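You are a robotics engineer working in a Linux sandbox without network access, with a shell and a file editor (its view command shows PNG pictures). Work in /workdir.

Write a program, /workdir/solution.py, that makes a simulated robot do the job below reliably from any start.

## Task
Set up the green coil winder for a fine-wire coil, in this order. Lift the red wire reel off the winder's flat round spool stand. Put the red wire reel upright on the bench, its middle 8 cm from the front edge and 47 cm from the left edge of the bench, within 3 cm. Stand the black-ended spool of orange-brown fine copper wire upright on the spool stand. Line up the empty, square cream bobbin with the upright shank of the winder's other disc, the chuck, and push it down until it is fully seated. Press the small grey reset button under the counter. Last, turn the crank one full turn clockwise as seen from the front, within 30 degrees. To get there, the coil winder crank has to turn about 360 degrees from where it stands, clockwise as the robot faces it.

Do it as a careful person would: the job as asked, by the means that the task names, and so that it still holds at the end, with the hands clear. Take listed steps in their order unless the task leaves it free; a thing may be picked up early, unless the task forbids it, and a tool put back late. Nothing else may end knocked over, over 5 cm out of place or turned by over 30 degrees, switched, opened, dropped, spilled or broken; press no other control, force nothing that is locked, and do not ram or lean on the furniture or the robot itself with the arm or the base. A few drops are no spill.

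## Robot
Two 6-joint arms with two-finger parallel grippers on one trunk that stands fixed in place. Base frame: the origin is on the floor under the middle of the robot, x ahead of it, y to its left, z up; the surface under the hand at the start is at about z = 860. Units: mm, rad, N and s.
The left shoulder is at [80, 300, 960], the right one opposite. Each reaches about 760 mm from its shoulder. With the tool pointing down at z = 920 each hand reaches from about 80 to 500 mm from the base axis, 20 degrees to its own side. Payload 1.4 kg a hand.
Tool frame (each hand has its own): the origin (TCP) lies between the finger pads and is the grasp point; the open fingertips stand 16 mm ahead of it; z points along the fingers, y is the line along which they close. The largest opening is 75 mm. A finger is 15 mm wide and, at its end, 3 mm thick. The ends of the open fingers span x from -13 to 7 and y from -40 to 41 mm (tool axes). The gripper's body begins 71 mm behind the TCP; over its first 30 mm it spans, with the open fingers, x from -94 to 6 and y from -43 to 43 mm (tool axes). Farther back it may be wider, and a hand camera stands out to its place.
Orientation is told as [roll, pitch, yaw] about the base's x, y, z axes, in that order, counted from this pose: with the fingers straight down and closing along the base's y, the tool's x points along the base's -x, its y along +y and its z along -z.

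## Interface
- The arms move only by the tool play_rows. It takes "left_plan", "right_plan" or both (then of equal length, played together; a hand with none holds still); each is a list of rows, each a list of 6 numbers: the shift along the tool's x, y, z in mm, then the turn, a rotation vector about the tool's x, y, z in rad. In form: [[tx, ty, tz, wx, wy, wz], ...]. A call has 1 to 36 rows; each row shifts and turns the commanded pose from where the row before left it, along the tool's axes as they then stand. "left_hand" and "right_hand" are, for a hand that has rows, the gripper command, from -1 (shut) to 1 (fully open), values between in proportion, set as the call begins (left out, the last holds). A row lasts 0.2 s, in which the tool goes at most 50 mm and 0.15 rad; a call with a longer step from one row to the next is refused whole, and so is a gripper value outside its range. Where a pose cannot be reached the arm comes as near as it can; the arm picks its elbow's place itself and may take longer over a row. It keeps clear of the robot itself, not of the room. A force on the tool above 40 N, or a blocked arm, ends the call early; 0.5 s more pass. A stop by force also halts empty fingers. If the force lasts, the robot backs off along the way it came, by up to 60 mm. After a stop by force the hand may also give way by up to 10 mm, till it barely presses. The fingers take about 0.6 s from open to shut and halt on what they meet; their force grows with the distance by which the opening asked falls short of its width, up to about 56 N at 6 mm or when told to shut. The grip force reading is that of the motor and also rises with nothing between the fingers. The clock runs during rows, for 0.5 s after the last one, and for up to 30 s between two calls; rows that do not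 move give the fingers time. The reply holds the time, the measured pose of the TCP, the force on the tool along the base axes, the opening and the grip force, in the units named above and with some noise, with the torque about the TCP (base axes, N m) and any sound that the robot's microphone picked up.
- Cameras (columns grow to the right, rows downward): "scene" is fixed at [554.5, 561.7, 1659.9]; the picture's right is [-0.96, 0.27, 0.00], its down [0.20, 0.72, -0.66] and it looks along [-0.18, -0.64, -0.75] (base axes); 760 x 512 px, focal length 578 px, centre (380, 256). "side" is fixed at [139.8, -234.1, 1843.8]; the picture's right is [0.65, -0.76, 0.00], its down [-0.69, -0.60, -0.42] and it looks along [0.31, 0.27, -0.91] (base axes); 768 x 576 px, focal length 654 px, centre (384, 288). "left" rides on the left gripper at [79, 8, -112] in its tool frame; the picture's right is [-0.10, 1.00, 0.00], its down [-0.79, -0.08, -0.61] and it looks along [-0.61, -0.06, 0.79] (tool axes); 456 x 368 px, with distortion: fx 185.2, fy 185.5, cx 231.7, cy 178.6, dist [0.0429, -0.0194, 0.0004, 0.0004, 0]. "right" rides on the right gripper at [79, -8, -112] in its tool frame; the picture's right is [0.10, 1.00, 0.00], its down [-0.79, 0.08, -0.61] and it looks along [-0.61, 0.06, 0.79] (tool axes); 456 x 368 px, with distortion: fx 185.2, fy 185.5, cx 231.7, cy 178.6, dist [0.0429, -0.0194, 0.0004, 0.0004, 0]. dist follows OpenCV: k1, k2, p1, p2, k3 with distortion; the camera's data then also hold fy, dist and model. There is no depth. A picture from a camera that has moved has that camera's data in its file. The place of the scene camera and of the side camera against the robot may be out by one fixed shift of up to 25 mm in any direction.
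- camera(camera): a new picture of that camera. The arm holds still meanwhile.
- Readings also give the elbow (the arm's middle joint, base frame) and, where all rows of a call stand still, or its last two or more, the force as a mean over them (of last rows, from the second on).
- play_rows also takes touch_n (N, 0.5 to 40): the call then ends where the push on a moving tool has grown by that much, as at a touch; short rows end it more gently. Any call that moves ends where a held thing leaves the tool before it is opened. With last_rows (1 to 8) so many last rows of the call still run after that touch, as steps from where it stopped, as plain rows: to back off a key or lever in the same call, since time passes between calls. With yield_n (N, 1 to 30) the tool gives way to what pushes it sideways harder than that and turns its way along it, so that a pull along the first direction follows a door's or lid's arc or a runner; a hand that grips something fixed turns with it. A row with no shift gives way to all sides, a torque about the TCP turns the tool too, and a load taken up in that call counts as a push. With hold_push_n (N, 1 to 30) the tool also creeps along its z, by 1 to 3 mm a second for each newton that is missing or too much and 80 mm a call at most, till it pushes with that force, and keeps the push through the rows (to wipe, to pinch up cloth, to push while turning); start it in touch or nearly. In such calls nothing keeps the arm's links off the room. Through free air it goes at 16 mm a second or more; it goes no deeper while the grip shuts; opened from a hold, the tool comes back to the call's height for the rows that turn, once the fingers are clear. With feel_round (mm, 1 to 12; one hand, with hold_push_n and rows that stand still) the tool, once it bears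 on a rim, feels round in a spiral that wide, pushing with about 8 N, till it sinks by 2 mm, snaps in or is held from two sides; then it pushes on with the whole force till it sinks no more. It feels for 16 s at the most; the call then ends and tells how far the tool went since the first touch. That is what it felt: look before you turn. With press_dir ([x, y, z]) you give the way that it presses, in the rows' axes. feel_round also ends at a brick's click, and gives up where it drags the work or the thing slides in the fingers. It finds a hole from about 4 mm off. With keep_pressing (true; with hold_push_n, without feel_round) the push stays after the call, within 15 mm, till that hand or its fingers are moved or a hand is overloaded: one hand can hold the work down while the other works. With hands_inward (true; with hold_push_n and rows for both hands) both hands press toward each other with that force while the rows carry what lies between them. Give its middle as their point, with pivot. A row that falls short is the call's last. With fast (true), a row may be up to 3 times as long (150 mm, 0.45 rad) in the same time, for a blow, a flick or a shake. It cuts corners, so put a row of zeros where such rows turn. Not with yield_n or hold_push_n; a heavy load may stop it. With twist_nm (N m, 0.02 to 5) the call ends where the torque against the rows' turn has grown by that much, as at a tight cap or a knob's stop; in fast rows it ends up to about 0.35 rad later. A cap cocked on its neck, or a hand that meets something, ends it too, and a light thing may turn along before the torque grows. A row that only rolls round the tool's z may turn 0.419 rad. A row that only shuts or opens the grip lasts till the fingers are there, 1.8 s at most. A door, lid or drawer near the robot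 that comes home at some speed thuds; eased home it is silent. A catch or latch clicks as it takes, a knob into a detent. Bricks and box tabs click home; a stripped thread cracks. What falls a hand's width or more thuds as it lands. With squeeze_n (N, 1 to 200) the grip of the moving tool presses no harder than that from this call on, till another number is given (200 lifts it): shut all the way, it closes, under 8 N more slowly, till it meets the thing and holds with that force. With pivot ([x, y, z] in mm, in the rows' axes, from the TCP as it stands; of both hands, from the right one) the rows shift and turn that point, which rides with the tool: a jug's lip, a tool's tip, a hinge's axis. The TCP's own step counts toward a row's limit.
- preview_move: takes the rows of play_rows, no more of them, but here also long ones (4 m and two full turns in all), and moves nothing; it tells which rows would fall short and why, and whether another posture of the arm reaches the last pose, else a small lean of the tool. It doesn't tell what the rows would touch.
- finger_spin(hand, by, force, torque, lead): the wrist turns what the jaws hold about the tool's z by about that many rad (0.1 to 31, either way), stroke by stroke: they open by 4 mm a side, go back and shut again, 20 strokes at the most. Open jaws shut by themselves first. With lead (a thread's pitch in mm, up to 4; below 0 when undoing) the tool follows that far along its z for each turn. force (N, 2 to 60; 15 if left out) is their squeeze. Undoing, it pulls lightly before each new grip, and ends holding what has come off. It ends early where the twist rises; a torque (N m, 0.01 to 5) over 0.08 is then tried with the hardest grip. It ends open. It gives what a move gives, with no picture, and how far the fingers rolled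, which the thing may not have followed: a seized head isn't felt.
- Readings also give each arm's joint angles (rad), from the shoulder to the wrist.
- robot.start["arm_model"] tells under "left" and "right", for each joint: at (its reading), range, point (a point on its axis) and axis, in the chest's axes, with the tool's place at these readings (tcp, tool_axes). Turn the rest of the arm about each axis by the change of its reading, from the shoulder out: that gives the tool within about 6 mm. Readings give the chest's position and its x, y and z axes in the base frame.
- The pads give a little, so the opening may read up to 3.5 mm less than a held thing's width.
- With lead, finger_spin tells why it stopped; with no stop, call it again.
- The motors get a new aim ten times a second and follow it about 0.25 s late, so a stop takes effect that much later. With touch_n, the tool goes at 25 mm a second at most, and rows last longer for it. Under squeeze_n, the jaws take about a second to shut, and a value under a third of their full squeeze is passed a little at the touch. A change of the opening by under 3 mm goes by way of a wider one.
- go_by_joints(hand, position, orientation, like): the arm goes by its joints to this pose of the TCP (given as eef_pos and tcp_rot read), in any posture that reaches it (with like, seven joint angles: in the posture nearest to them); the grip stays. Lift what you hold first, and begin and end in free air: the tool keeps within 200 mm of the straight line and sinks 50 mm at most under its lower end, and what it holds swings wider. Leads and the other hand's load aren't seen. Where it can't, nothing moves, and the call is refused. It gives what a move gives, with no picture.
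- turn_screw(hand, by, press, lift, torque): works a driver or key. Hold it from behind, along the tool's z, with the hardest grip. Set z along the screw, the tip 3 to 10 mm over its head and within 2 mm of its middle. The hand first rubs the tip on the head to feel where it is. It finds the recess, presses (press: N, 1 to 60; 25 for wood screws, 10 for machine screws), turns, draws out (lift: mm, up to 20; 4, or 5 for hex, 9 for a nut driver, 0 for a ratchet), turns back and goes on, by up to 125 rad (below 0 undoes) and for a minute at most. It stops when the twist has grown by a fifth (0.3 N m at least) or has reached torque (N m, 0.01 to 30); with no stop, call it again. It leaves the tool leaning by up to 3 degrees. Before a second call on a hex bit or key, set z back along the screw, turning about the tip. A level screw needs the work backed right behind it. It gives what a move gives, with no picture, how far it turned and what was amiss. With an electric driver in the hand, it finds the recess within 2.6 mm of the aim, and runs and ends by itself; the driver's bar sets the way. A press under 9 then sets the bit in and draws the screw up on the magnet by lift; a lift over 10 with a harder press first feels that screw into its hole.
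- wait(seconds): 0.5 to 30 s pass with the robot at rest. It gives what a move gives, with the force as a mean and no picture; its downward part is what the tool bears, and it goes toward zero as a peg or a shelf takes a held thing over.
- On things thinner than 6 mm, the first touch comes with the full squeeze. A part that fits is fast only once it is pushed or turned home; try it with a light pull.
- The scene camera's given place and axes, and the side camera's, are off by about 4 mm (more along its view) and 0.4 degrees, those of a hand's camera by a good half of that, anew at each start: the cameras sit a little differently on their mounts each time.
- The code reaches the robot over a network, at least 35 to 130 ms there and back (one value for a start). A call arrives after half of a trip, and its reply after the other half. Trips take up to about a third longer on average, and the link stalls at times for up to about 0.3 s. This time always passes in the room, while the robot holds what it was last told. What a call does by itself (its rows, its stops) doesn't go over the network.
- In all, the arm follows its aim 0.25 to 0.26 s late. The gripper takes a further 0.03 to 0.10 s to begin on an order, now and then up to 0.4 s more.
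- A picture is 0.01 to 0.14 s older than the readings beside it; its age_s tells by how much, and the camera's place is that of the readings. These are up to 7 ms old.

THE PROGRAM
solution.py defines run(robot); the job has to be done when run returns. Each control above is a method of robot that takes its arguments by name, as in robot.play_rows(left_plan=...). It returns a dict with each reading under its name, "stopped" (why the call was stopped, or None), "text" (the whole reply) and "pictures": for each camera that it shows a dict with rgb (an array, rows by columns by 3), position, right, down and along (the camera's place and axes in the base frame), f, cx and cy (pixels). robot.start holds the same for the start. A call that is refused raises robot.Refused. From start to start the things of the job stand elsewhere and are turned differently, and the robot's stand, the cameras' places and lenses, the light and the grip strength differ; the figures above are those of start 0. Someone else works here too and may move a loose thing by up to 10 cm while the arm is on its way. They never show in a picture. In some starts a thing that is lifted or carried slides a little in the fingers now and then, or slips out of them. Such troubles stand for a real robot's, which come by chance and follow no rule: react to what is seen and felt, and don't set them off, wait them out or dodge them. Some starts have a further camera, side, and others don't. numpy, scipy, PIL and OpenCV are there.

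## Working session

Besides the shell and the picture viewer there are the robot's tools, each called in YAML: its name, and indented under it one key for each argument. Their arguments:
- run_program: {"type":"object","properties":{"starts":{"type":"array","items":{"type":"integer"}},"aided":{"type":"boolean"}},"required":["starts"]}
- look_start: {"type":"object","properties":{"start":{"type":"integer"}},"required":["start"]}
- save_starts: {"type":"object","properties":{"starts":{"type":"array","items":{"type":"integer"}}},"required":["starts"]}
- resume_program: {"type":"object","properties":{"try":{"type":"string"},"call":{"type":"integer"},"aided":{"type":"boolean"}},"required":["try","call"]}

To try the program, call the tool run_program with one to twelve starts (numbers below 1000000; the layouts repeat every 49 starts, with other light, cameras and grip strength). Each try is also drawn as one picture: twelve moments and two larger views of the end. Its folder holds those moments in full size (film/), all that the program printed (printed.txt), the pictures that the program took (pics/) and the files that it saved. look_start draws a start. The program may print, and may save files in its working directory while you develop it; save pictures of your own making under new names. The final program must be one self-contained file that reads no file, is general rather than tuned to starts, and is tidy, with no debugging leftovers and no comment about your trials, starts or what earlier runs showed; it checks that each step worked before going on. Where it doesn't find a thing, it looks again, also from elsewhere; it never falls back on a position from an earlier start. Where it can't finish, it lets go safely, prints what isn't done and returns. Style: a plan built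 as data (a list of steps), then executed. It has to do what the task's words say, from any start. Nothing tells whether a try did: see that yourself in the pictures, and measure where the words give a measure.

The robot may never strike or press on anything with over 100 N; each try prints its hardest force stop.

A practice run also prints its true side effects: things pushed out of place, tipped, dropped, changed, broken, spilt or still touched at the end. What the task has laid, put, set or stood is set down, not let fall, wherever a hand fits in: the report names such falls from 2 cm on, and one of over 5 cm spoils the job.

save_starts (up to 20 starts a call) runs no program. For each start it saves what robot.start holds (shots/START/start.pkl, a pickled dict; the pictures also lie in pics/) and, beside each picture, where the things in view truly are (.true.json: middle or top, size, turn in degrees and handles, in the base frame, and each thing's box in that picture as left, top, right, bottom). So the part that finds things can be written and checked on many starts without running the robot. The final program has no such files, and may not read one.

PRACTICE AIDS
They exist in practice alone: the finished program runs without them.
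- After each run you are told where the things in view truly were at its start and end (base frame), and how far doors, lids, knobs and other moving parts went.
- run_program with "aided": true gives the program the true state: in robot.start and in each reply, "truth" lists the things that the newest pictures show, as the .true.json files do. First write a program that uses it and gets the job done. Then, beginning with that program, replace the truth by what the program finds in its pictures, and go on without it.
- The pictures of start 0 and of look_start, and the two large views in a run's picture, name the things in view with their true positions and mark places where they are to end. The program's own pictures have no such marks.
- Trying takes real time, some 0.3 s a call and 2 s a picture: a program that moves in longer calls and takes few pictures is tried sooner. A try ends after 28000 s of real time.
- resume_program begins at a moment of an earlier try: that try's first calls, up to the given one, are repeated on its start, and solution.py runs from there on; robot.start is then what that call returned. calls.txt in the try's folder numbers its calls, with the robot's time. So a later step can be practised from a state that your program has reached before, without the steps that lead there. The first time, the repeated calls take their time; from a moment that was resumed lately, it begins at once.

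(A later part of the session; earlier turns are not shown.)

View /workdir/v/end33.png

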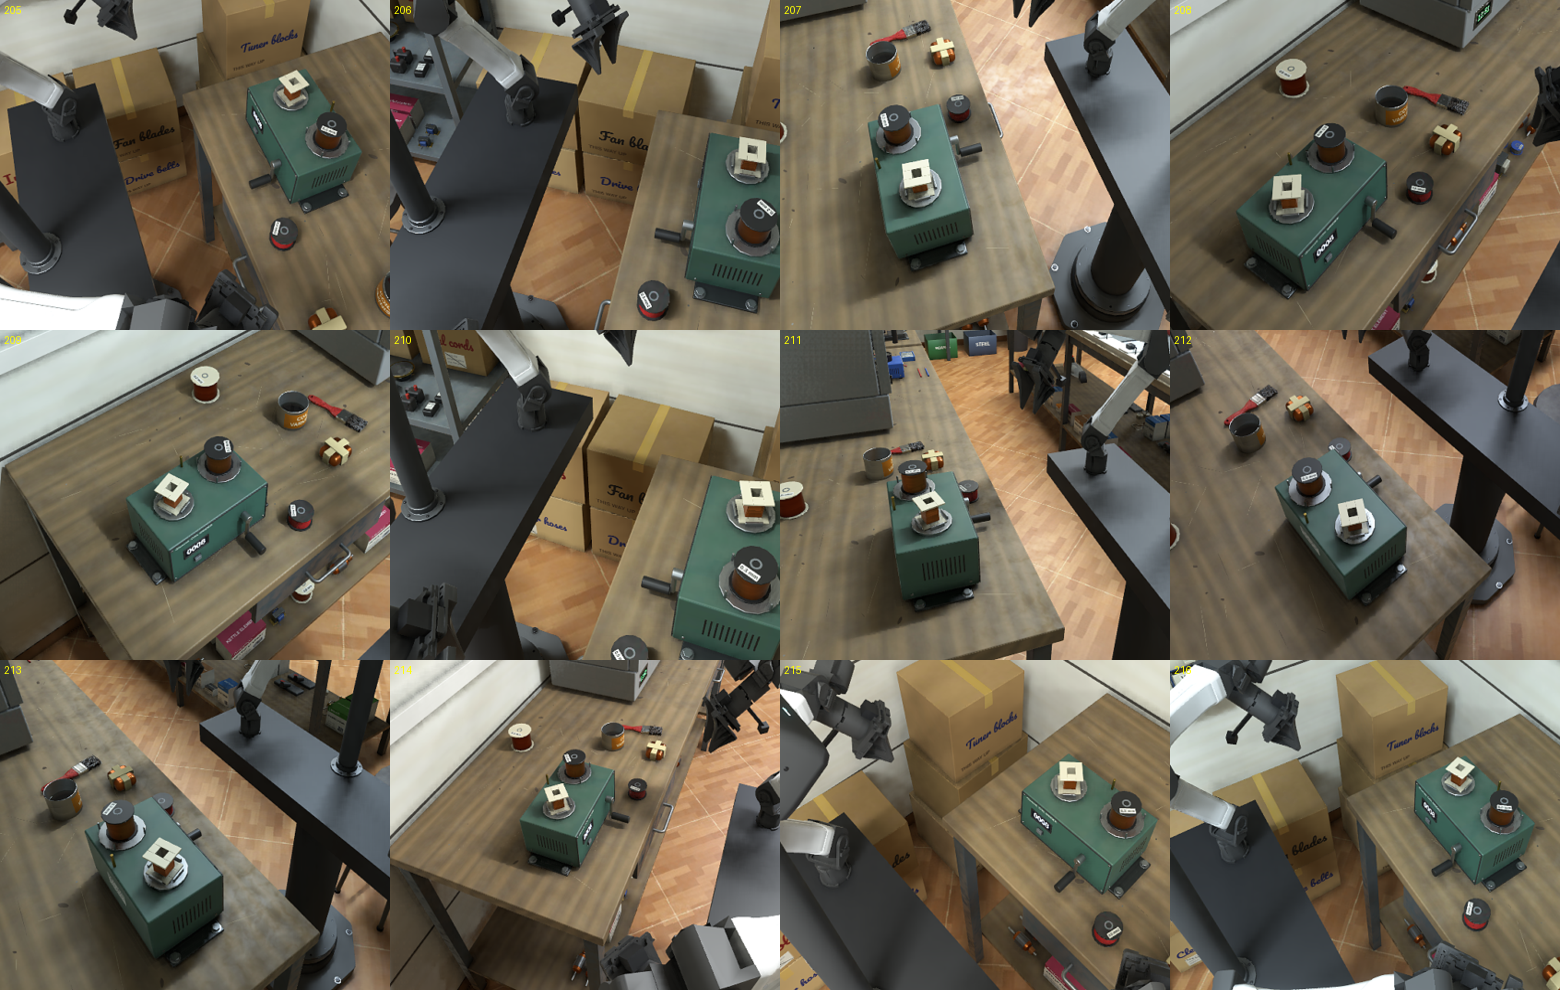

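run_program:
  starts: [217,218,219,220,221,222,223,224,225,226,227,228]
  aided: false

```text
start 217: the program ran to its end; ended at 293 s after 143 calls; force stops 0; side effects: none; picture: runs/034_start217/film.png
truly, at the start (base frame, mm): insulated wire reel middle [616.0, -139.0, 1001.0], turned -95.0 degrees; fine copper wire spool middle [436.0, 18.0, 885.0], turned 105.0 degrees; winder spool stand top [610.0, -155.0, 984.0], turned -90.0 degrees; coil bobbin middle [664.0, 168.0, 882.0], turned 160.0 degrees; winder chuck top [590.0, -20.0, 987.0], turned -90.0 degrees; coil winder reset button middle [507.0, -15.0, 898.0], slid to -0.0 (shut 0.0, open 3.0); coil winder crank middle [475.0, -140.0, 899.0], turned to -0.0 degrees (shut 0.0, open 360.0); new field coil middle [490.0, -422.0, 876.0], turned -90.0 degrees; winding bench left drawer middle [584.0, -300.0, 743.0], slid to 0.0 (shut 0.0, open 386.0); varnish tin middle [650.0, -422.0, 890.0], turned -90.0 degrees; varnish brush middle [590.0, -532.0, 867.0], turned -170.0 degrees; coil winder spindle middle [590.0, -20.0, 986.0], turned to 0.0 degrees (shut 0.0, open 360.0)
truly, at the end (base frame, mm): insulated wire reel middle [459.0, -267.0, 877.0], turned -95.0 degrees; fine copper wire spool middle [609.0, -156.0, 1009.0], turned 90.0 degrees; winder spool stand top [610.0, -155.0, 984.0], turned -90.0 degrees; coil bobbin middle [592.0, -21.0, 1009.0], turned -152.0 degrees; winder chuck top [590.0, -20.0, 987.0], turned -60.0 degrees; coil winder reset button middle [507.0, -15.0, 898.0], slid to -0.0 (shut 0.0, open 3.0); coil winder crank middle [475.0, -138.0, 899.0], turned to 363.7 degrees (shut 0.0, open 360.0); new field coil middle [490.0, -422.0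, 876.0], turned -90.0 degrees; varnish brush middle [590.0, -532.0, 867.0], turned -170.0 degrees; varnish tin middle [650.0, -422.0, 890.0], turned -90.0 degrees; winding bench left drawer middle [584.0, -300.0, 743.0], slid to 0.0 (shut 0.0, open 386.0)
truly, parts that move: coil winder reset button slides from 0 (shut) to 3 (open) mm: -0 at the start, -0 to 3 on the way, -0 at the end; coil winder crank turns from 0 (shut) to 360 (open) degrees: -0 at the start, -0 to 363.7 on the way, 363.7 at the end; winding bench left drawer slides from 0 (shut) to 386 (open) mm: 0 at the start, 0 to 0 on the way, 0 at the end; coil winder spindle turns from 0 (shut) to 360 (open) degrees: 0 at the start, 0 to 2909.5 on the way, 2909.5 at the end
The winder is set up.

start 218: the program ran to its end; ended at 303 s after 141 calls; force stops 0; side effects: none; picture: runs/034_start218/film.png
truly, at the start (base frame, mm): insulated wire reel middle [613.0, -2.0, 1001.0], turned -32.0 degrees; fine copper wire spool middle [475.0, 154.0, 885.0], turned -129.0 degrees; winder spool stand top [610.0, -55.0, 984.0], turned -90.0 degrees; coil bobbin middle [581.0, 222.0, 882.0], turned 136.0 degrees; winder chuck top [590.0, 80.0, 987.0], turned -90.0 degrees; coil winder reset button middle [507.0, 85.0, 898.0], slid to -0.0 (shut 0.0, open 3.0); coil winder crank middle [475.0, -40.0, 899.0], turned to -0.0 degrees (shut 0.0, open 360.0); new field coil middle [490.0, -318.0, 876.0], turned -90.0 degrees; varnish brush middle [590.0, -428.0, 867.0], turned -170.0 degrees; varnish tin middle [650.0, -318.0, 890.0], turned -90.0 degrees; winding bench left drawer middle [584.0, -200.0, 743.0], slid to 0.0 (shut 0.0, open 386.0); coil winder spindle middle [590.0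, 80.0, 986.0], turned to 0.0 degrees (shut 0.0, open 360.0)
truly, at the end (base frame, mm): insulated wire reel middle [457.0, -169.0, 877.0], turned -40.0 degrees; fine copper wire spool middle [611.0, -57.0, 1009.0], turned -121.0 degrees; winder spool stand top [610.0, -55.0, 984.0], turned -90.0 degrees; coil bobbin middle [588.0, 79.0, 1009.0], turned 178.0 degrees; winder chuck top [590.0, 80.0, 987.0], turned -91.0 degrees; coil winder reset button middle [507.0, 85.0, 898.0], slid to -0.0 (shut 0.0, open 3.0); coil winder crank middle [475.0, -40.0, 899.0], turned to 359.9 degrees (shut 0.0, open 360.0); new field coil middle [490.0, -318.0, 876.0], turned -90.0 degrees; varnish brush middle [590.0, -428.0, 867.0], turned -170.0 degrees; coil winder spindle middle [590.0, 80.0, 986.0], turned to 2879.0 degrees (shut 0.0, open 360.0); varnish tin middle [650.0, -318.0, 890.0], turned -90.0 degrees
truly, parts that move: coil winder reset button slides from 0 (shut) to 3 (open) mm: -0 at the start, -0 to 3 on the way, -0 at the end; coil winder crank turns from 0 (shut) to 360 (open) degrees: -0 at the start, -0.1 to 359.9 on the way, 359.9 at the end; winding bench left drawer slides from 0 (shut) to 386 (open) mm: 0 at the start, 0 to 0 on the way, 0 at the end; coil winder spindle turns from 0 (shut) to 360 (open) degrees: 0 at the start, -0.5 to 2879 on the way, 2879 at the end
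The winder is set up.

start 219: the program ran to its end; ended at 1278 s after 247 calls; force stops 0; side effects: none; picture: runs/034_start219/film.png
truly, at the start (base frame, mm): insulated wire reel middle [611.0, -35.0, 1001.0], turned 46.0 degrees; fine copper wire spool middle [475.0, 140.0, 885.0], turned 84.0 degrees; winder spool stand top [610.0, -55.0, 984.0], turned -90.0 degrees; coil bobbin middle [744.0, 205.0, 882.0], turned -128.0 degrees; winder chuck top [590.0, 80.0, 987.0], turned -90.0 degrees; coil winder reset button middle [507.0, 85.0, 898.0], slid to -0.0 (shut 0.0, open 3.0); coil winder crank middle [475.0, -40.0, 899.0], turned to -0.0 degrees (shut 0.0, open 360.0); new field coil middle [518.0, -370.0, 876.0], turned -90.0 degrees; winding bench left drawer middle [584.0, -200.0, 743.0], slid to 0.0 (shut 0.0, open 386.0); varnish brush middle [618.0, -480.0, 867.0], turned -170.0 degrees; varnish tin middle [678.0, -370.0, 890.0], turned -90.0 degrees; coil winder spindle middle [590.0, 80.0, 986.0], turned to 0.0 degrees (shut 0.0, open 360.0)
truly, at the end (base frame, mm): insulated wire reel middle [460.0, -169.0, 877.0], turned 39.0 degrees; fine copper wire spool middle [608.0, -55.0, 1009.0], turned 88.0 degrees; winder spool stand top [610.0, -55.0, 984.0], turned -90.0 degrees; coil bobbin middle [801.0, 209.0, 882.0], turned -125.0 degrees; winder chuck top [590.0, 80.0, 987.0], turned -90.0 degrees; coil winder reset button middle [507.0, 85.0, 898.0], slid to -0.0 (shut 0.0, open 3.0); coil winder crank middle [475.0, -40.0, 899.0], turned to -0.0 degrees (shut 0.0, open 360.0); new field coil middle [518.0, -370.0, 876.0], turned -90.0 degrees; varnish brush middle [618.0, -480.0, 867.0], turned -170.0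 degrees; coil winder spindle middle [590.0, 80.0, 986.0], turned to 0.0 degrees (shut 0.0, open 360.0); varnish tin middle [678.0, -370.0, 890.0], turned -90.0 degrees
truly, parts that move: coil winder reset button slides from 0 (shut) to 3 (open) mm: -0 at the start, -0 to -0 on the way, -0 at the end; coil winder crank turns from 0 (shut) to 360 (open) degrees: -0 at the start, -0 to -0 on the way, -0 at the end; winding bench left drawer slides from 0 (shut) to 386 (open) mm: 0 at the start, 0 to 0 on the way, 0 at the end; coil winder spindle turns from 0 (shut) to 360 (open) degrees: 0 at the start, 0 to 0 on the way, 0 at the end
Trouble: the bobbin moved as the hand came.
Trouble: no hand can carry the bobbin to its place.
Trouble: no hand can carry the bobbin to its place.
Trouble: no hand can carry the bobbin to its place.
Trouble: no hand can carry the bobbin to its place.
Trouble: no hand can carry the bobbin to its place.
Trouble: no hand can carry the bobbin to its place.
Trouble: no hand can carry the bobbin to its place.
Trouble: the bobbin is not to be seen.
Trouble: no hand can carry the bobbin to its place.
Not done: seat the bobbin on the chuck; press the reset button; turn the crank one full turn clockwise; take the hands clear and see that all still holds.

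start 220: the program ran to its end; ended at 274 s after 138 calls; force stops 0; side effects: none; picture: runs/034_start220/film.png
truly, at the start (base frame, mm): insulated wire reel middle [569.0, -103.0, 1001.0], turned -81.0 degrees; fine copper wire spool middle [421.0, 53.0, 885.0], turned -28.0 degrees; winder spool stand top [560.0, -105.0, 984.0], turned -90.0 degrees; coil bobbin middle [555.0, 217.0, 882.0], turned -93.0 degrees; winder chuck top [540.0, 30.0, 987.0], turned -90.0 degrees; coil winder reset button middle [457.0, 35.0, 898.0], slid to -0.0 (shut 0.0, open 3.0); coil winder crank middle [425.0, -90.0, 899.0], turned to -0.0 degrees (shut 0.0, open 360.0); new field coil middle [440.0, -386.0, 876.0], turned -90.0 degrees; winding bench left drawer middle [534.0, -250.0, 743.0], slid to 0.0 (shut 0.0, open 386.0); varnish tin middle [600.0, -386.0, 890.0], turned -90.0 degrees; varnish brush middle [540.0, -496.0, 867.0], turned -170.0 degrees; coil winder spindle middle [540.0, 30.0, 986.0], turned to 0.0 degrees (shut 0.0, open 360.0)
truly, at the end (base frame, mm): insulated wire reel middle [410.0, -222.0, 877.0], turned -73.0 degrees; fine copper wire spool middle [559.0, -105.0, 1009.0], turned -28.0 degrees; winder spool stand top [560.0, -105.0, 984.0], turned -90.0 degrees; coil bobbin middle [539.0, 29.0, 1009.0], turned -90.0 degrees; winder chuck top [540.0, 30.0, 987.0], turned -88.0 degrees; coil winder reset button middle [457.0, 35.0, 898.0], slid to -0.0 (shut 0.0, open 3.0); coil winder crank middle [425.0, -90.0, 899.0], turned to 360.3 degrees (shut 0.0, open 360.0); new field coil middle [440.0, -386.0, 876.0], turned -90.0 degrees; varnish brush middle [540.0, -496.0, 867.0], turned -170.0 degrees; varnish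 tin middle [600.0, -386.0, 890.0], turned -90.0 degrees; coil winder spindle middle [540.0, 30.0, 986.0], turned to 2882.1 degrees (shut 0.0, open 360.0); winding bench left drawer middle [534.0, -250.0, 743.0], slid to 0.0 (shut 0.0, open 386.0)
truly, parts that move: coil winder reset button slides from 0 (shut) to 3 (open) mm: -0 at the start, -0 to 2.6 on the way, -0 at the end; coil winder crank turns from 0 (shut) to 360 (open) degrees: -0 at the start, -0 to 360.3 on the way, 360.3 at the end; winding bench left drawer slides from 0 (shut) to 386 (open) mm: 0 at the start, 0 to 0 on the way, 0 at the end; coil winder spindle turns from 0 (shut) to 360 (open) degrees: 0 at the start, -0.2 to 2882.1 on the way, 2882.1 at the end
The winder is set up.

start 221: the program ran to its end; ended at 272 s after 140 calls; force stops 0; side effects: none; picture: runs/034_start221/film.png
truly, at the start (base frame, mm): insulated wire reel middle [615.0, -17.0, 1001.0], turned 93.0 degrees; fine copper wire spool middle [438.0, 288.0, 885.0], turned -172.0 degrees; winder spool stand top [610.0, -5.0, 984.0], turned -90.0 degrees; coil bobbin middle [568.0, 293.0, 882.0], turned -97.0 degrees; winder chuck top [590.0, 130.0, 987.0], turned -90.0 degrees; coil winder reset button middle [507.0, 135.0, 898.0], slid to -0.0 (shut 0.0, open 3.0); coil winder crank middle [475.0, 10.0, 899.0], turned to -0.0 degrees (shut 0.0, open 360.0); new field coil middle [434.0, -320.0, 876.0], turned -90.0 degrees; varnish brush middle [534.0, -430.0, 867.0], turned -170.0 degrees; varnish tin middle [594.0, -320.0, 890.0], turned -90.0 degrees; coil winder spindle middle [590.0, 130.0, 986.0], turned to 0.0 degrees (shut 0.0, open 360.0); winding bench left drawer middle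 [584.0, -150.0, 743.0], slid to 0.0 (shut 0.0, open 386.0)
truly, at the end (base frame, mm): insulated wire reel middle [461.0, -119.0, 877.0], turned 100.0 degrees; fine copper wire spool middle [609.0, -7.0, 1009.0], turned 174.0 degrees; winder spool stand top [610.0, -5.0, 984.0], turned -90.0 degrees; coil bobbin middle [589.0, 128.0, 1009.0], turned -99.0 degrees; winder chuck top [590.0, 130.0, 987.0], turned -98.0 degrees; coil winder reset button middle [507.0, 135.0, 898.0], slid to -0.0 (shut 0.0, open 3.0); coil winder crank middle [475.0, 9.0, 899.0], turned to 359.0 degrees (shut 0.0, open 360.0); new field coil middle [434.0, -320.0, 876.0], turned -90.0 degrees; varnish brush middle [534.0, -430.0, 867.0], turned -170.0 degrees; varnish tin middle [594.0, -320.0, 890.0], turned -90.0 degrees; coil winder spindle middle [590.0, 130.0, 986.0], turned to 2871.6 degrees (shut 0.0, open 360.0)
truly, parts that move: coil winder reset button slides from 0 (shut) to 3 (open) mm: -0 at the start, -0 to 3 on the way, -0 at the end; coil winder crank turns from 0 (shut) to 360 (open) degrees: -0 at the start, -0.5 to 359 on the way, 359 at the end; coil winder spindle turns from 0 (shut) to 360 (open) degrees: 0 at the start, -3.7 to 2871.6 on the way, 2871.6 at the end; winding bench left drawer slides from 0 (shut) to 386 (open) mm: 0 at the start, 0 to 0 on the way, 0 at the end
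The winder is set up.

start 222: the program ran to its end; ended at 301 s after 142 calls; force stops 0; side effects: none; picture: runs/034_start222/film.png
truly, at the start (base frame, mm): insulated wire reel middle [616.0, -169.0, 1001.0], turned -129.0 degrees; fine copper wire spool middle [429.0, 151.0, 885.0], turned -19.0 degrees; winder spool stand top [610.0, -155.0, 984.0], turned -90.0 degrees; coil bobbin middle [569.0, 165.0, 882.0], turned -170.0 degrees; winder chuck top [590.0, -20.0, 987.0], turned -90.0 degrees; coil winder reset button middle [507.0, -15.0, 898.0], slid to -0.0 (shut 0.0, open 3.0); coil winder crank middle [475.0, -140.0, 899.0], turned to -0.0 degrees (shut 0.0, open 360.0); new field coil middle [518.0, -470.0, 876.0], turned -90.0 degrees; winding bench left drawer middle [584.0, -300.0, 743.0], slid to 0.0 (shut 0.0, open 386.0); varnish tin middle [678.0, -470.0, 890.0], turned -90.0 degrees; varnish brush middle [618.0, -580.0, 867.0], turned -170.0 degrees; coil winder spindle middle [590.0, -20.0, 986.0], turned to 0.0 degrees (shut 0.0, open 360.0)
truly, at the end (base frame, mm): insulated wire reel middle [459.0, -270.0, 877.0], turned -137.0 degrees; fine copper wire spool middle [607.0, -156.0, 1009.0], turned -34.0 degrees; winder spool stand top [610.0, -155.0, 984.0], turned -90.0 degrees; coil bobbin middle [592.0, -21.0, 1009.0], turned -162.0 degrees; winder chuck top [590.0, -20.0, 987.0], turned -72.0 degrees; coil winder reset button middle [507.0, -15.0, 898.0], slid to -0.0 (shut 0.0, open 3.0); coil winder crank middle [475.0, -139.0, 899.0], turned to 362.2 degrees (shut 0.0, open 360.0); new field coil middle [518.0, -470.0, 876.0], turned -90.0 degrees; winding bench left drawer middle [584.0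, -300.0, 743.0], slid to 0.0 (shut 0.0, open 386.0); varnish brush middle [618.0, -580.0, 867.0], turned -170.0 degrees
truly, parts that move: coil winder reset button slides from 0 (shut) to 3 (open) mm: -0 at the start, -0 to 3 on the way, -0 at the end; coil winder crank turns from 0 (shut) to 360 (open) degrees: -0 at the start, -0 to 362.2 on the way, 362.2 at the end; winding bench left drawer slides from 0 (shut) to 386 (open) mm: 0 at the start, 0 to 0 on the way, 0 at the end; coil winder spindle turns from 0 (shut) to 360 (open) degrees: 0 at the start, 0 to 2897.8 on the way, 2897.8 at the end
The winder is set up.

start 223: the program ran to its end; ended at 383 s after 176 calls; force stops 0; side effects: none; picture: runs/034_start223/film.png
truly, at the start (base frame, mm): insulated wire reel middle [626.0, -108.0, 1001.0], turned 124.0 degrees; fine copper wire spool middle [444.0, 183.0, 885.0], turned -123.0 degrees; winder spool stand top [610.0, -105.0, 984.0], turned -90.0 degrees; coil bobbin middle [579.0, 166.0, 882.0], turned -136.0 degrees; winder chuck top [590.0, 30.0, 987.0], turned -90.0 degrees; coil winder reset button middle [507.0, 35.0, 898.0], slid to -0.0 (shut 0.0, open 3.0); coil winder crank middle [475.0, -90.0, 899.0], turned to -0.0 degrees (shut 0.0, open 360.0); new field coil middle [490.0, -386.0, 876.0], turned -90.0 degrees; winding bench left drawer middle [584.0, -250.0, 743.0], slid to 0.0 (shut 0.0, open 386.0); varnish tin middle [650.0, -386.0, 890.0], turned -90.0 degrees; varnish brush middle [590.0, -496.0, 867.0], turned -170.0 degrees; coil winder spindle middle [590.0, 30.0, 986.0], turned to 0.0 degrees (shut 0.0, open 360.0)
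truly, at the end (base frame, mm): insulated wire reel middle [461.0, -220.0, 877.0], turned 134.0 degrees; winding bench top [710.0, -750.0, 860.0], turned -90.0 degrees; fine copper wire spool middle [609.0, -104.0, 1009.0], turned -147.0 degrees; winder spool stand top [610.0, -105.0, 984.0], turned -90.0 degrees; coil bobbin middle [592.0, 29.0, 1009.0], turned -74.0 degrees; winder chuck top [590.0, 30.0, 987.0], turned -74.0 degrees; coil winder reset button middle [507.0, 35.0, 898.0], slid to -0.0 (shut 0.0, open 3.0); coil winder crank middle [475.0, -89.0, 899.0], turned to 362.0 degrees (shut 0.0, open 360.0); new field coil middle [490.0, -386.0, 876.0], turned -90.0 degrees; varnish brush middle [590.0, -496.0, 867.0], turned -170.0 degrees; varnish tin middle [650.0, -386.0, 890.0], turned -90.0 degrees; winding bench left drawer middle [584.0, -250.0, 743.0], slid to 0.0 (shut 0.0, open 386.0); coil winder spindle middle [590.0, 30.0, 986.0], turned to 2896.0 degrees (shut 0.0, open 360.0)
truly, parts that move: coil winder reset button slides from 0 (shut) to 3 (open) mm: -0 at the start, -0 to 3 on the way, -0 at the end; coil winder crank turns from 0 (shut) to 360 (open) degrees: -0 at the start, -0 to 362 on the way, 362 at the end; winding bench left drawer slides from 0 (shut) to 386 (open) mm: 0 at the start, 0 to 0 on the way, 0 at the end; coil winder spindle turns from 0 (shut) to 360 (open) degrees: 0 at the start, 0 to 2896 on the way, 2896 at the end
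Trouble: the right arm was stopped: stopped in row 8 (right hand): the held thing left the tool; the commanded pose is now the measured one.
The winder is set up.

start 224: the program ran to its end; ended at 302 s after 148 calls; force stops 0; side effects: none; picture: runs/034_start224/film.png
truly, at the start (base frame, mm): insulated wire reel middle [606.0, -37.0, 1001.0], turned -156.0 degrees; fine copper wire spool middle [512.0, 269.0, 885.0], turned 86.0 degrees; winder spool stand top [610.0, -55.0, 984.0], turned -90.0 degrees; coil bobbin middle [705.0, 201.0, 882.0], turned 100.0 degrees; winder chuck top [590.0, 80.0, 987.0], turned -90.0 degrees; coil winder reset button middle [507.0, 85.0, 898.0], slid to -0.0 (shut 0.0, open 3.0); coil winder crank middle [475.0, -40.0, 899.0], turned to -0.0 degrees (shut 0.0, open 360.0); new field coil middle [529.0, -370.0, 876.0], turned -90.0 degrees; winding bench left drawer middle [584.0, -200.0, 743.0], slid to 0.0 (shut 0.0, open 386.0); varnish brush middle [629.0, -480.0, 867.0], turned -170.0 degrees; varnish tin middle [689.0, -370.0, 890.0], turned -90.0 degrees; coil winder spindle middle [590.0, 80.0, 986.0], turned to 0.0 degrees (shut 0.0, open 360.0)
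truly, at the end (base frame, mm): insulated wire reel middle [460.0, -167.0, 877.0], turned -164.0 degrees; fine copper wire spool middle [608.0, -55.0, 1009.0], turned 57.0 degrees; winder spool stand top [610.0, -55.0, 984.0], turned -90.0 degrees; coil bobbin middle [589.0, 79.0, 1009.0], turned 105.0 degrees; winder chuck top [590.0, 80.0, 987.0], turned -75.0 degrees; coil winder reset button middle [507.0, 85.0, 898.0], slid to -0.0 (shut 0.0, open 3.0); coil winder crank middle [475.0, -39.0, 899.0], turned to 361.9 degrees (shut 0.0, open 360.0); new field coil middle [529.0, -370.0, 876.0], turned -90.0 degrees; coil winder spindle middle [590.0, 80.0, 986.0], turned to 2894.9 degrees (shut 0.0, open 360.0); varnish brush middle [629.0, -480.0, 867.0], turned -170.0 degrees
truly, parts that move: coil winder reset button slides from 0 (shut) to 3 (open) mm: -0 at the start, -0 to 3 on the way, -0 at the end; coil winder crank turns from 0 (shut) to 360 (open) degrees: -0 at the start, -0 to 361.9 on the way, 361.9 at the end; winding bench left drawer slides from 0 (shut) to 386 (open) mm: 0 at the start, 0 to 0 on the way, 0 at the end; coil winder spindle turns from 0 (shut) to 360 (open) degrees: 0 at the start, 0 to 2894.9 on the way, 2894.9 at the end
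The winder is set up.

start 225: the program ran to its end; ended at 407 s after 183 calls; force stops 0; side effects: none; picture: runs/034_start225/film.png
truly, at the start (base frame, mm): insulated wire reel middle [622.0, -51.0, 1001.0], turned 29.0 degrees; fine copper wire spool middle [473.0, 231.0, 885.0], turned 164.0 degrees; winder spool stand top [610.0, -55.0, 984.0], turned -90.0 degrees; coil bobbin middle [677.0, 212.0, 882.0], turned -7.0 degrees; winder chuck top [590.0, 80.0, 987.0], turned -90.0 degrees; coil winder reset button middle [507.0, 85.0, 898.0], slid to -0.0 (shut 0.0, open 3.0); coil winder crank middle [475.0, -40.0, 899.0], turned to -0.0 degrees (shut 0.0, open 360.0); new field coil middle [537.0, -370.0, 876.0], turned -90.0 degrees; winding bench left drawer middle [584.0, -200.0, 743.0], slid to 0.0 (shut 0.0, open 386.0); varnish brush middle [637.0, -480.0, 867.0], turned -170.0 degrees; coil winder spindle middle [590.0, 80.0, 986.0], turned to 0.0 degrees (shut 0.0, open 360.0); varnish tin middle [697.0, -370.0, 890.0], turned -90.0 degrees
truly, at the end (base frame, mm): insulated wire reel middle [457.0, -170.0, 877.0], turned 37.0 degrees; fine copper wire spool middle [607.0, -56.0, 1009.0], turned 140.0 degrees; winder spool stand top [610.0, -55.0, 984.0], turned -90.0 degrees; coil bobbin middle [591.0, 81.0, 1009.0], turned -7.0 degrees; winder chuck top [590.0, 80.0, 987.0], turned -100.0 degrees; coil winder reset button middle [507.0, 85.0, 898.0], slid to -0.0 (shut 0.0, open 3.0); coil winder crank middle [475.0, -41.0, 899.0], turned to 358.8 degrees (shut 0.0, open 360.0); new field coil middle [537.0, -370.0, 876.0], turned -90.0 degrees; coil winder spindle middle [590.0, 80.0, 986.0], turned to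 2870.3 degrees (shut 0.0, open 360.0); varnish brush middle [637.0, -480.0, 867.0], turned -170.0 degrees
truly, parts that move: coil winder reset button slides from 0 (shut) to 3 (open) mm: -0 at the start, -0 to 3 on the way, -0 at the end; coil winder crank turns from 0 (shut) to 360 (open) degrees: -0 at the start, -0.4 to 358.8 on the way, 358.8 at the end; winding bench left drawer slides from 0 (shut) to 386 (open) mm: 0 at the start, 0 to 0 on the way, 0 at the end; coil winder spindle turns from 0 (shut) to 360 (open) degrees: 0 at the start, -3.2 to 2870.3 on the way, 2870.3 at the end
The winder is set up.

start 226: the program ran to its end; ended at 289 s after 141 calls; force stops 0; side effects: none; picture: runs/034_start226/film.png
truly, at the start (base frame, mm): insulated wire reel middle [611.0, 40.0, 1001.0], turned -83.0 degrees; fine copper wire spool middle [517.0, 317.0, 885.0], turned -108.0 degrees; winder spool stand top [610.0, -5.0, 984.0], turned -90.0 degrees; coil bobbin middle [739.0, 315.0, 882.0], turned 130.0 degrees; winder chuck top [590.0, 130.0, 987.0], turned -90.0 degrees; coil winder reset button middle [507.0, 135.0, 898.0], slid to -0.0 (shut 0.0, open 3.0); coil winder crank middle [475.0, 10.0, 899.0], turned to -0.0 degrees (shut 0.0, open 360.0); new field coil middle [537.0, -320.0, 876.0], turned -90.0 degrees; varnish brush middle [637.0, -430.0, 867.0], turned -170.0 degrees; coil winder spindle middle [590.0, 130.0, 986.0], turned to 0.0 degrees (shut 0.0, open 360.0); winding bench left drawer middle [584.0, -150.0, 743.0], slid to 0.0 (shut 0.0, open 386.0); varnish tin middle [697.0, -320.0, 890.0], turned -90.0 degrees
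truly, at the end (base frame, mm): insulated wire reel middle [455.0, -121.0, 877.0], turned -91.0 degrees; fine copper wire spool middle [608.0, -6.0, 1009.0], turned -130.0 degrees; winder spool stand top [610.0, -5.0, 984.0], turned -90.0 degrees; coil bobbin middle [592.0, 129.0, 1009.0], turned 89.0 degrees; winder chuck top [590.0, 130.0, 987.0], turned -91.0 degrees; coil winder reset button middle [507.0, 135.0, 898.0], slid to -0.0 (shut 0.0, open 3.0); coil winder crank middle [475.0, 10.0, 899.0], turned to 359.9 degrees (shut 0.0, open 360.0); new field coil middle [537.0, -320.0, 876.0], turned -90.0 degrees; coil winder spindle middle [590.0, 130.0, 986.0], turned to 2878.9 degrees (shut 0.0, open 360.0); varnish brush middle [637.0, -430.0, 867.0], turned -170.0 degrees
truly, parts that move: coil winder reset button slides from 0 (shut) to 3 (open) mm: -0 at the start, -0 to 3 on the way, -0 at the end; coil winder crank turns from 0 (shut) to 360 (open) degrees: -0 at the start, -0.7 to 359.9 on the way, 359.9 at the end; coil winder spindle turns from 0 (shut) to 360 (open) degrees: 0 at the start, -6 to 2878.9 on the way, 2878.9 at the end; winding bench left drawer slides from 0 (shut) to 386 (open) mm: 0 at the start, 0 to 0 on the way, 0 at the end
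The winder is set up.

start 227: the program ran to its end; ended at 296 s after 142 calls; force stops 0; side effects: none; picture: runs/034_start227/film.png
truly, at the start (base frame, mm): insulated wire reel middle [621.0, -48.0, 1001.0], turned -174.0 degrees; fine copper wire spool middle [471.0, 162.0, 885.0], turned 21.0 degrees; winder spool stand top [610.0, -55.0, 984.0], turned -90.0 degrees; coil bobbin middle [541.0, 258.0, 882.0], turned 88.0 degrees; winder chuck top [590.0, 80.0, 987.0], turned -90.0 degrees; coil winder reset button middle [507.0, 85.0, 898.0], slid to -0.0 (shut 0.0, open 3.0); coil winder crank middle [475.0, -40.0, 899.0], turned to -0.0 degrees (shut 0.0, open 360.0); new field coil middle [490.0, -331.0, 876.0], turned -90.0 degrees; varnish brush middle [590.0, -441.0, 867.0], turned -170.0 degrees; varnish tin middle [650.0, -331.0, 890.0], turned -90.0 degrees; winding bench left drawer middle [584.0, -200.0, 743.0], slid to 0.0 (shut 0.0, open 386.0); coil winder spindle middle [590.0, 80.0, 986.0], turned to 0.0 degrees (shut 0.0, open 360.0)
truly, at the end (base frame, mm): insulated wire reel middle [461.0, -169.0, 877.0], turned -166.0 degrees; winding bench top [710.0, -700.0, 860.0], turned -90.0 degrees; fine copper wire spool middle [610.0, -54.0, 1009.0], turned 29.0 degrees; winder spool stand top [610.0, -55.0, 984.0], turned -90.0 degrees; coil bobbin middle [589.0, 80.0, 1009.0], turned 110.0 degrees; winder chuck top [590.0, 80.0, 987.0], turned -70.0 degrees; coil winder reset button middle [507.0, 85.0, 898.0], slid to -0.0 (shut 0.0, open 3.0); coil winder crank middle [475.0, -38.0, 899.0], turned to 362.5 degrees (shut 0.0, open 360.0); new field coil middle [490.0, -331.0, 876.0], turned -90.0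 degrees; varnish brush middle [590.0, -441.0, 867.0], turned -170.0 degrees; coil winder spindle middle [590.0, 80.0, 986.0], turned to 2899.9 degrees (shut 0.0, open 360.0); varnish tin middle [650.0, -331.0, 890.0], turned -90.0 degrees
truly, parts that move: coil winder reset button slides from 0 (shut) to 3 (open) mm: -0 at the start, -0 to 3 on the way, -0 at the end; coil winder crank turns from 0 (shut) to 360 (open) degrees: -0 at the start, -0.7 to 362.5 on the way, 362.5 at the end; winding bench left drawer slides from 0 (shut) to 386 (open) mm: 0 at the start, 0 to 0 on the way, 0 at the end; coil winder spindle turns from 0 (shut) to 360 (open) degrees: 0 at the start, -5.7 to 2899.9 on the way, 2899.9 at the end
The winder is set up.

start 228: the program ran to its end; ended at 369 s after 157 calls; force stops 0; side effects: none; picture: runs/034_start228/film.png
truly, at the start (base frame, mm): insulated wire reel middle [598.0, -48.0, 1001.0], turned -160.0 degrees; fine copper wire spool middle [490.0, 237.0, 885.0], turned -139.0 degrees; winder spool stand top [610.0, -55.0, 984.0], turned -90.0 degrees; coil bobbin middle [675.0, 192.0, 882.0], turned -171.0 degrees; winder chuck top [590.0, 80.0, 987.0], turned -90.0 degrees; coil winder reset button middle [507.0, 85.0, 898.0], slid to -0.0 (shut 0.0, open 3.0); coil winder crank middle [475.0, -40.0, 899.0], turned to -0.0 degrees (shut 0.0, open 360.0); new field coil middle [490.0, -330.0, 876.0], turned -90.0 degrees; varnish brush middle [590.0, -440.0, 867.0], turned -170.0 degrees; varnish tin middle [650.0, -330.0, 890.0], turned -90.0 degrees; winding bench left drawer middle [584.0, -200.0, 743.0], slid to 0.0 (shut 0.0, open 386.0); coil winder spindle middle [590.0, 80.0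, 986.0], turned to 0.0 degrees (shut 0.0, open 360.0)
truly, at the end (base frame, mm): insulated wire reel middle [461.0, -167.0, 877.0], turned -159.0 degrees; fine copper wire spool middle [610.0, -55.0, 1009.0], turned -147.0 degrees; winder spool stand top [610.0, -55.0, 984.0], turned -90.0 degrees; coil bobbin middle [591.0, 80.0, 1009.0], turned -54.0 degrees; winder chuck top [590.0, 80.0, 987.0], turned -55.0 degrees; coil winder crank middle [475.0, -37.0, 899.0], turned to 364.4 degrees (shut 0.0, open 360.0); new field coil middle [490.0, -330.0, 876.0], turned -90.0 degrees; varnish brush middle [590.0, -440.0, 867.0], turned -170.0 degrees; varnish tin middle [650.0, -330.0, 890.0], turned -90.0 degrees; coil winder spindle middle [590.0, 80.0, 986.0], turned to 2914.9 degrees (shut 0.0, open 360.0)
truly, parts that move: coil winder reset button slides from 0 (shut) to 3 (open) mm: -0 at the start, -0 to 2.8 on the way, -0 at the end; coil winder crank turns from 0 (shut) to 360 (open) degrees: -0 at the start, -0 to 364.4 on the way, 364.4 at the end; winding bench left drawer slides from 0 (shut) to 386 (open) mm: 0 at the start, 0 to 0 on the way, 0 at the end; coil winder spindle turns from 0 (shut) to 360 (open) degrees: 0 at the start, 0 to 2914.9 on the way, 2914.9 at the end
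The winder is set up.
```

```bash
cd /workdir; ls; cmp solution.py final_033.py && echo same; ls runs | tail -15; cat runs/034_start219/printed.txt; ls runs/034_start219 runs/034_start219/pics runs/034_start219/film
```

```text
bench.py
bench.sh
build.py
ctx.sh
dev.py
drop.py
drop2.py
e1.py
e10.py
e11.py
e12.py
e13.py
e2.py
e3.py
e30.py
e31.py
e32.py
e33.py
e4.py
e5.py
e6.py
e7.py
e9.py
ed.py
edges.pkl
exph.py
final_033.py
fits.pkl
hooks.py
kin.py
lg.sh
mkbench.py
mods.py
mont.py
noside.py
o0.txt
o1.txt
p1.py
p10.py
p2.py
p3.py
p4.py
p5.py
p6.py
p7.py
p8.py
p9.py
pics
pm.py
runs
shots
solution.py
src
src_023
src_025
src_029
src_033
start0
t1.py
t10.py
t11.py
t12.py
t12m.py
t13.py
t14.py
t15.py
t16.py
t17.py
t18.py
t19.py
t2.py
t20.py
t21.py
t22.py
t23.py
t24.py
t25.py
t26.py
t27.py
t28.py
t29.py
t3.py
t30.py
t31.py
t32.py
t33.py
t34.py
t35.py
t36.py
t37.py
t38.py
t39.py
t4.py
t40.py
t41.py
t42.py
t43.py
t44.py
t45.py
t46.py
t47.py
t48.py
t49.py
t5.py
t50.py
t51.py
t52.py
t53.py
t54.py
t55.py
t56.py
t57.py
t6.py
t7.py
t8.py
t9.py
t9.sh
tab.py
v
vis.py
wfit.pkl
wp.pkl
same
033_start214
033_start215
033_start216
034_start217
034_start218
034_start219
034_start220
034_start221
034_start222
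034_start223
034_start224
034_start225
034_start226
034_start227
034_start228
Trouble: the bobbin moved as the hand came.
Trouble: no hand can carry the bobbin to its place.
Trouble: no hand can carry the bobbin to its place.
Trouble: no hand can carry the bobbin to its place.
Trouble: no hand can carry the bobbin to its place.
Trouble: no hand can carry the bobbin to its place.
Trouble: no hand can carry the bobbin to its place.
Trouble: no hand can carry the bobbin to its place.
Trouble: the bobbin is not to be seen.
Trouble: no hand can carry the bobbin to its place.
Not done: seat the bobbin on the chuck; press the reset button; turn the crank one full turn clockwise; take the hands clear and see that all still holds.
runs/034_start219:
calls.txt
film
film.png
pics
printed.txt
solution.py

runs/034_start219/film:
00_0s.png
01_50s.png
02_104s.png
03_154s.png
04_227s.png
05_377s.png
06_508s.png
07_661s.png
08_758s.png
09_930s.png
10_1097s.png
11_1278s.png

runs/034_start219/pics:
000_left.json
000_left.png
000_right.json
000_right.png
000_scene.json
000_scene.png
000_side.json
000_side.png
006_scene.json
006_scene.png
007_side.json
007_side.png
008_scene.json
008_scene.png
009_side.json
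009_side.png
010_left.json
010_left.png
011_right.json
011_right.png
015_right.json
015_right.png
018_right.json
018_right.png
023_right.json
023_right.png
030_right.json
030_right.png
033_right.json
033_right.png
035_right.json
035_right.png
038_right.json
038_right.png
042_right.json
042_right.png
047_right.json
047_right.png
051_right.json
051_right.png
054_right.json
054_right.png
062_right.json
062_right.png
065_right.json
065_right.png
067_right.json
067_right.png
069_right.json
069_right.png
072_right.json
072_right.png
077_right.json
077_right.png
082_right.json
082_right.png
085_scene.json
085_scene.png
086_side.json
086_side.png
087_left.json
087_left.png
088_right.json
088_right.png
092_left.json
092_left.png
094_left.json
094_left.png
098_left.json
098_left.png
105_scene.json
105_scene.png
106_side.json
106_side.png
107_left.json
107_left.png
108_right.json
108_right.png
109_scene.json
109_scene.png
110_scene.json
110_scene.png
111_side.json
111_side.png
112_left.json
112_left.png
113_right.json
113_right.png
114_scene.json
114_scene.png
115_side.json
115_side.png
117_left.json
117_left.png
119_scene.json
119_scene.png
120_side.json
120_side.png
121_left.json
121_left.png
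122_right.json
122_right.png
123_scene.json
123_scene.png
124_side.json
124_side.png
126_left.json
126_left.png
128_right.json
128_right.png
131_left.json
131_left.png
137_scene.json
137_scene.png
138_side.json
138_side.png
139_left.json
139_left.png
140_right.json
140_right.png
141_scene.json
141_scene.png
142_side.json
142_side.png
143_left.json
143_left.png
145_right.json
145_right.png
148_left.json
148_left.png
150_left.json
150_left.png
153_left.json
153_left.png
159_scene.json
159_scene.png
160_side.json
160_side.png
161_left.json
161_left.png
162_right.json
162_right.png
163_scene.json
163_scene.png
164_side.json
164_side.png
165_left.json
165_left.png
167_right.json
167_right.png
170_left.json
170_left.png
172_left.json
172_left.png
175_left.json
175_left.png
180_scene.json
180_scene.png
181_side.json
181_side.png
182_left.json
182_left.png
183_right.json
183_right.png
184_scene.json
184_scene.png
185_side.json
185_side.png
186_left.json
186_left.png
188_right.json
188_right.png
190_left.json
190_left.png
193_left.json
193_left.png
195_left.json
195_left.png
199_right.json
199_right.png
202_left.json
202_left.png
208_scene.json
208_scene.png
209_side.json
209_side.png
210_left.json
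210_left.png
211_right.json
211_right.png
212_scene.json
212_scene.png
213_side.json
213_side.png
214_left.json
214_left.png
215_right.json
215_right.png
218_left.json
218_left.png
220_left.json
220_left.png
223_left.json
223_left.png
226_right.json
226_right.png
230_left.json
230_left.png
235_scene.json
235_scene.png
236_side.json
236_side.png
237_left.json
237_left.png
238_right.json
238_right.png
239_scene.json
239_scene.png
240_side.json
240_side.png
241_left.json
241_left.png
242_right.json
242_right.png
245_left.json
245_left.png
247_left.json
247_left.png
249_left.json
249_left.png
253_right.json
253_right.png
256_left.json
256_left.png
261_scene.json
261_scene.png
262_side.json
262_side.png
263_left.json
263_left.png
264_right.json
264_right.png
265_scene.json
265_scene.png
266_side.json
266_side.png
267_left.json
267_left.png
268_right.json
268_right.png
271_left.json
271_left.png
273_left.json
273_left.png
275_left.json
275_left.png
279_right.json
279_right.png
282_left.json
282_left.png
285_left.json
285_left.png
288_left.json
288_left.png
```

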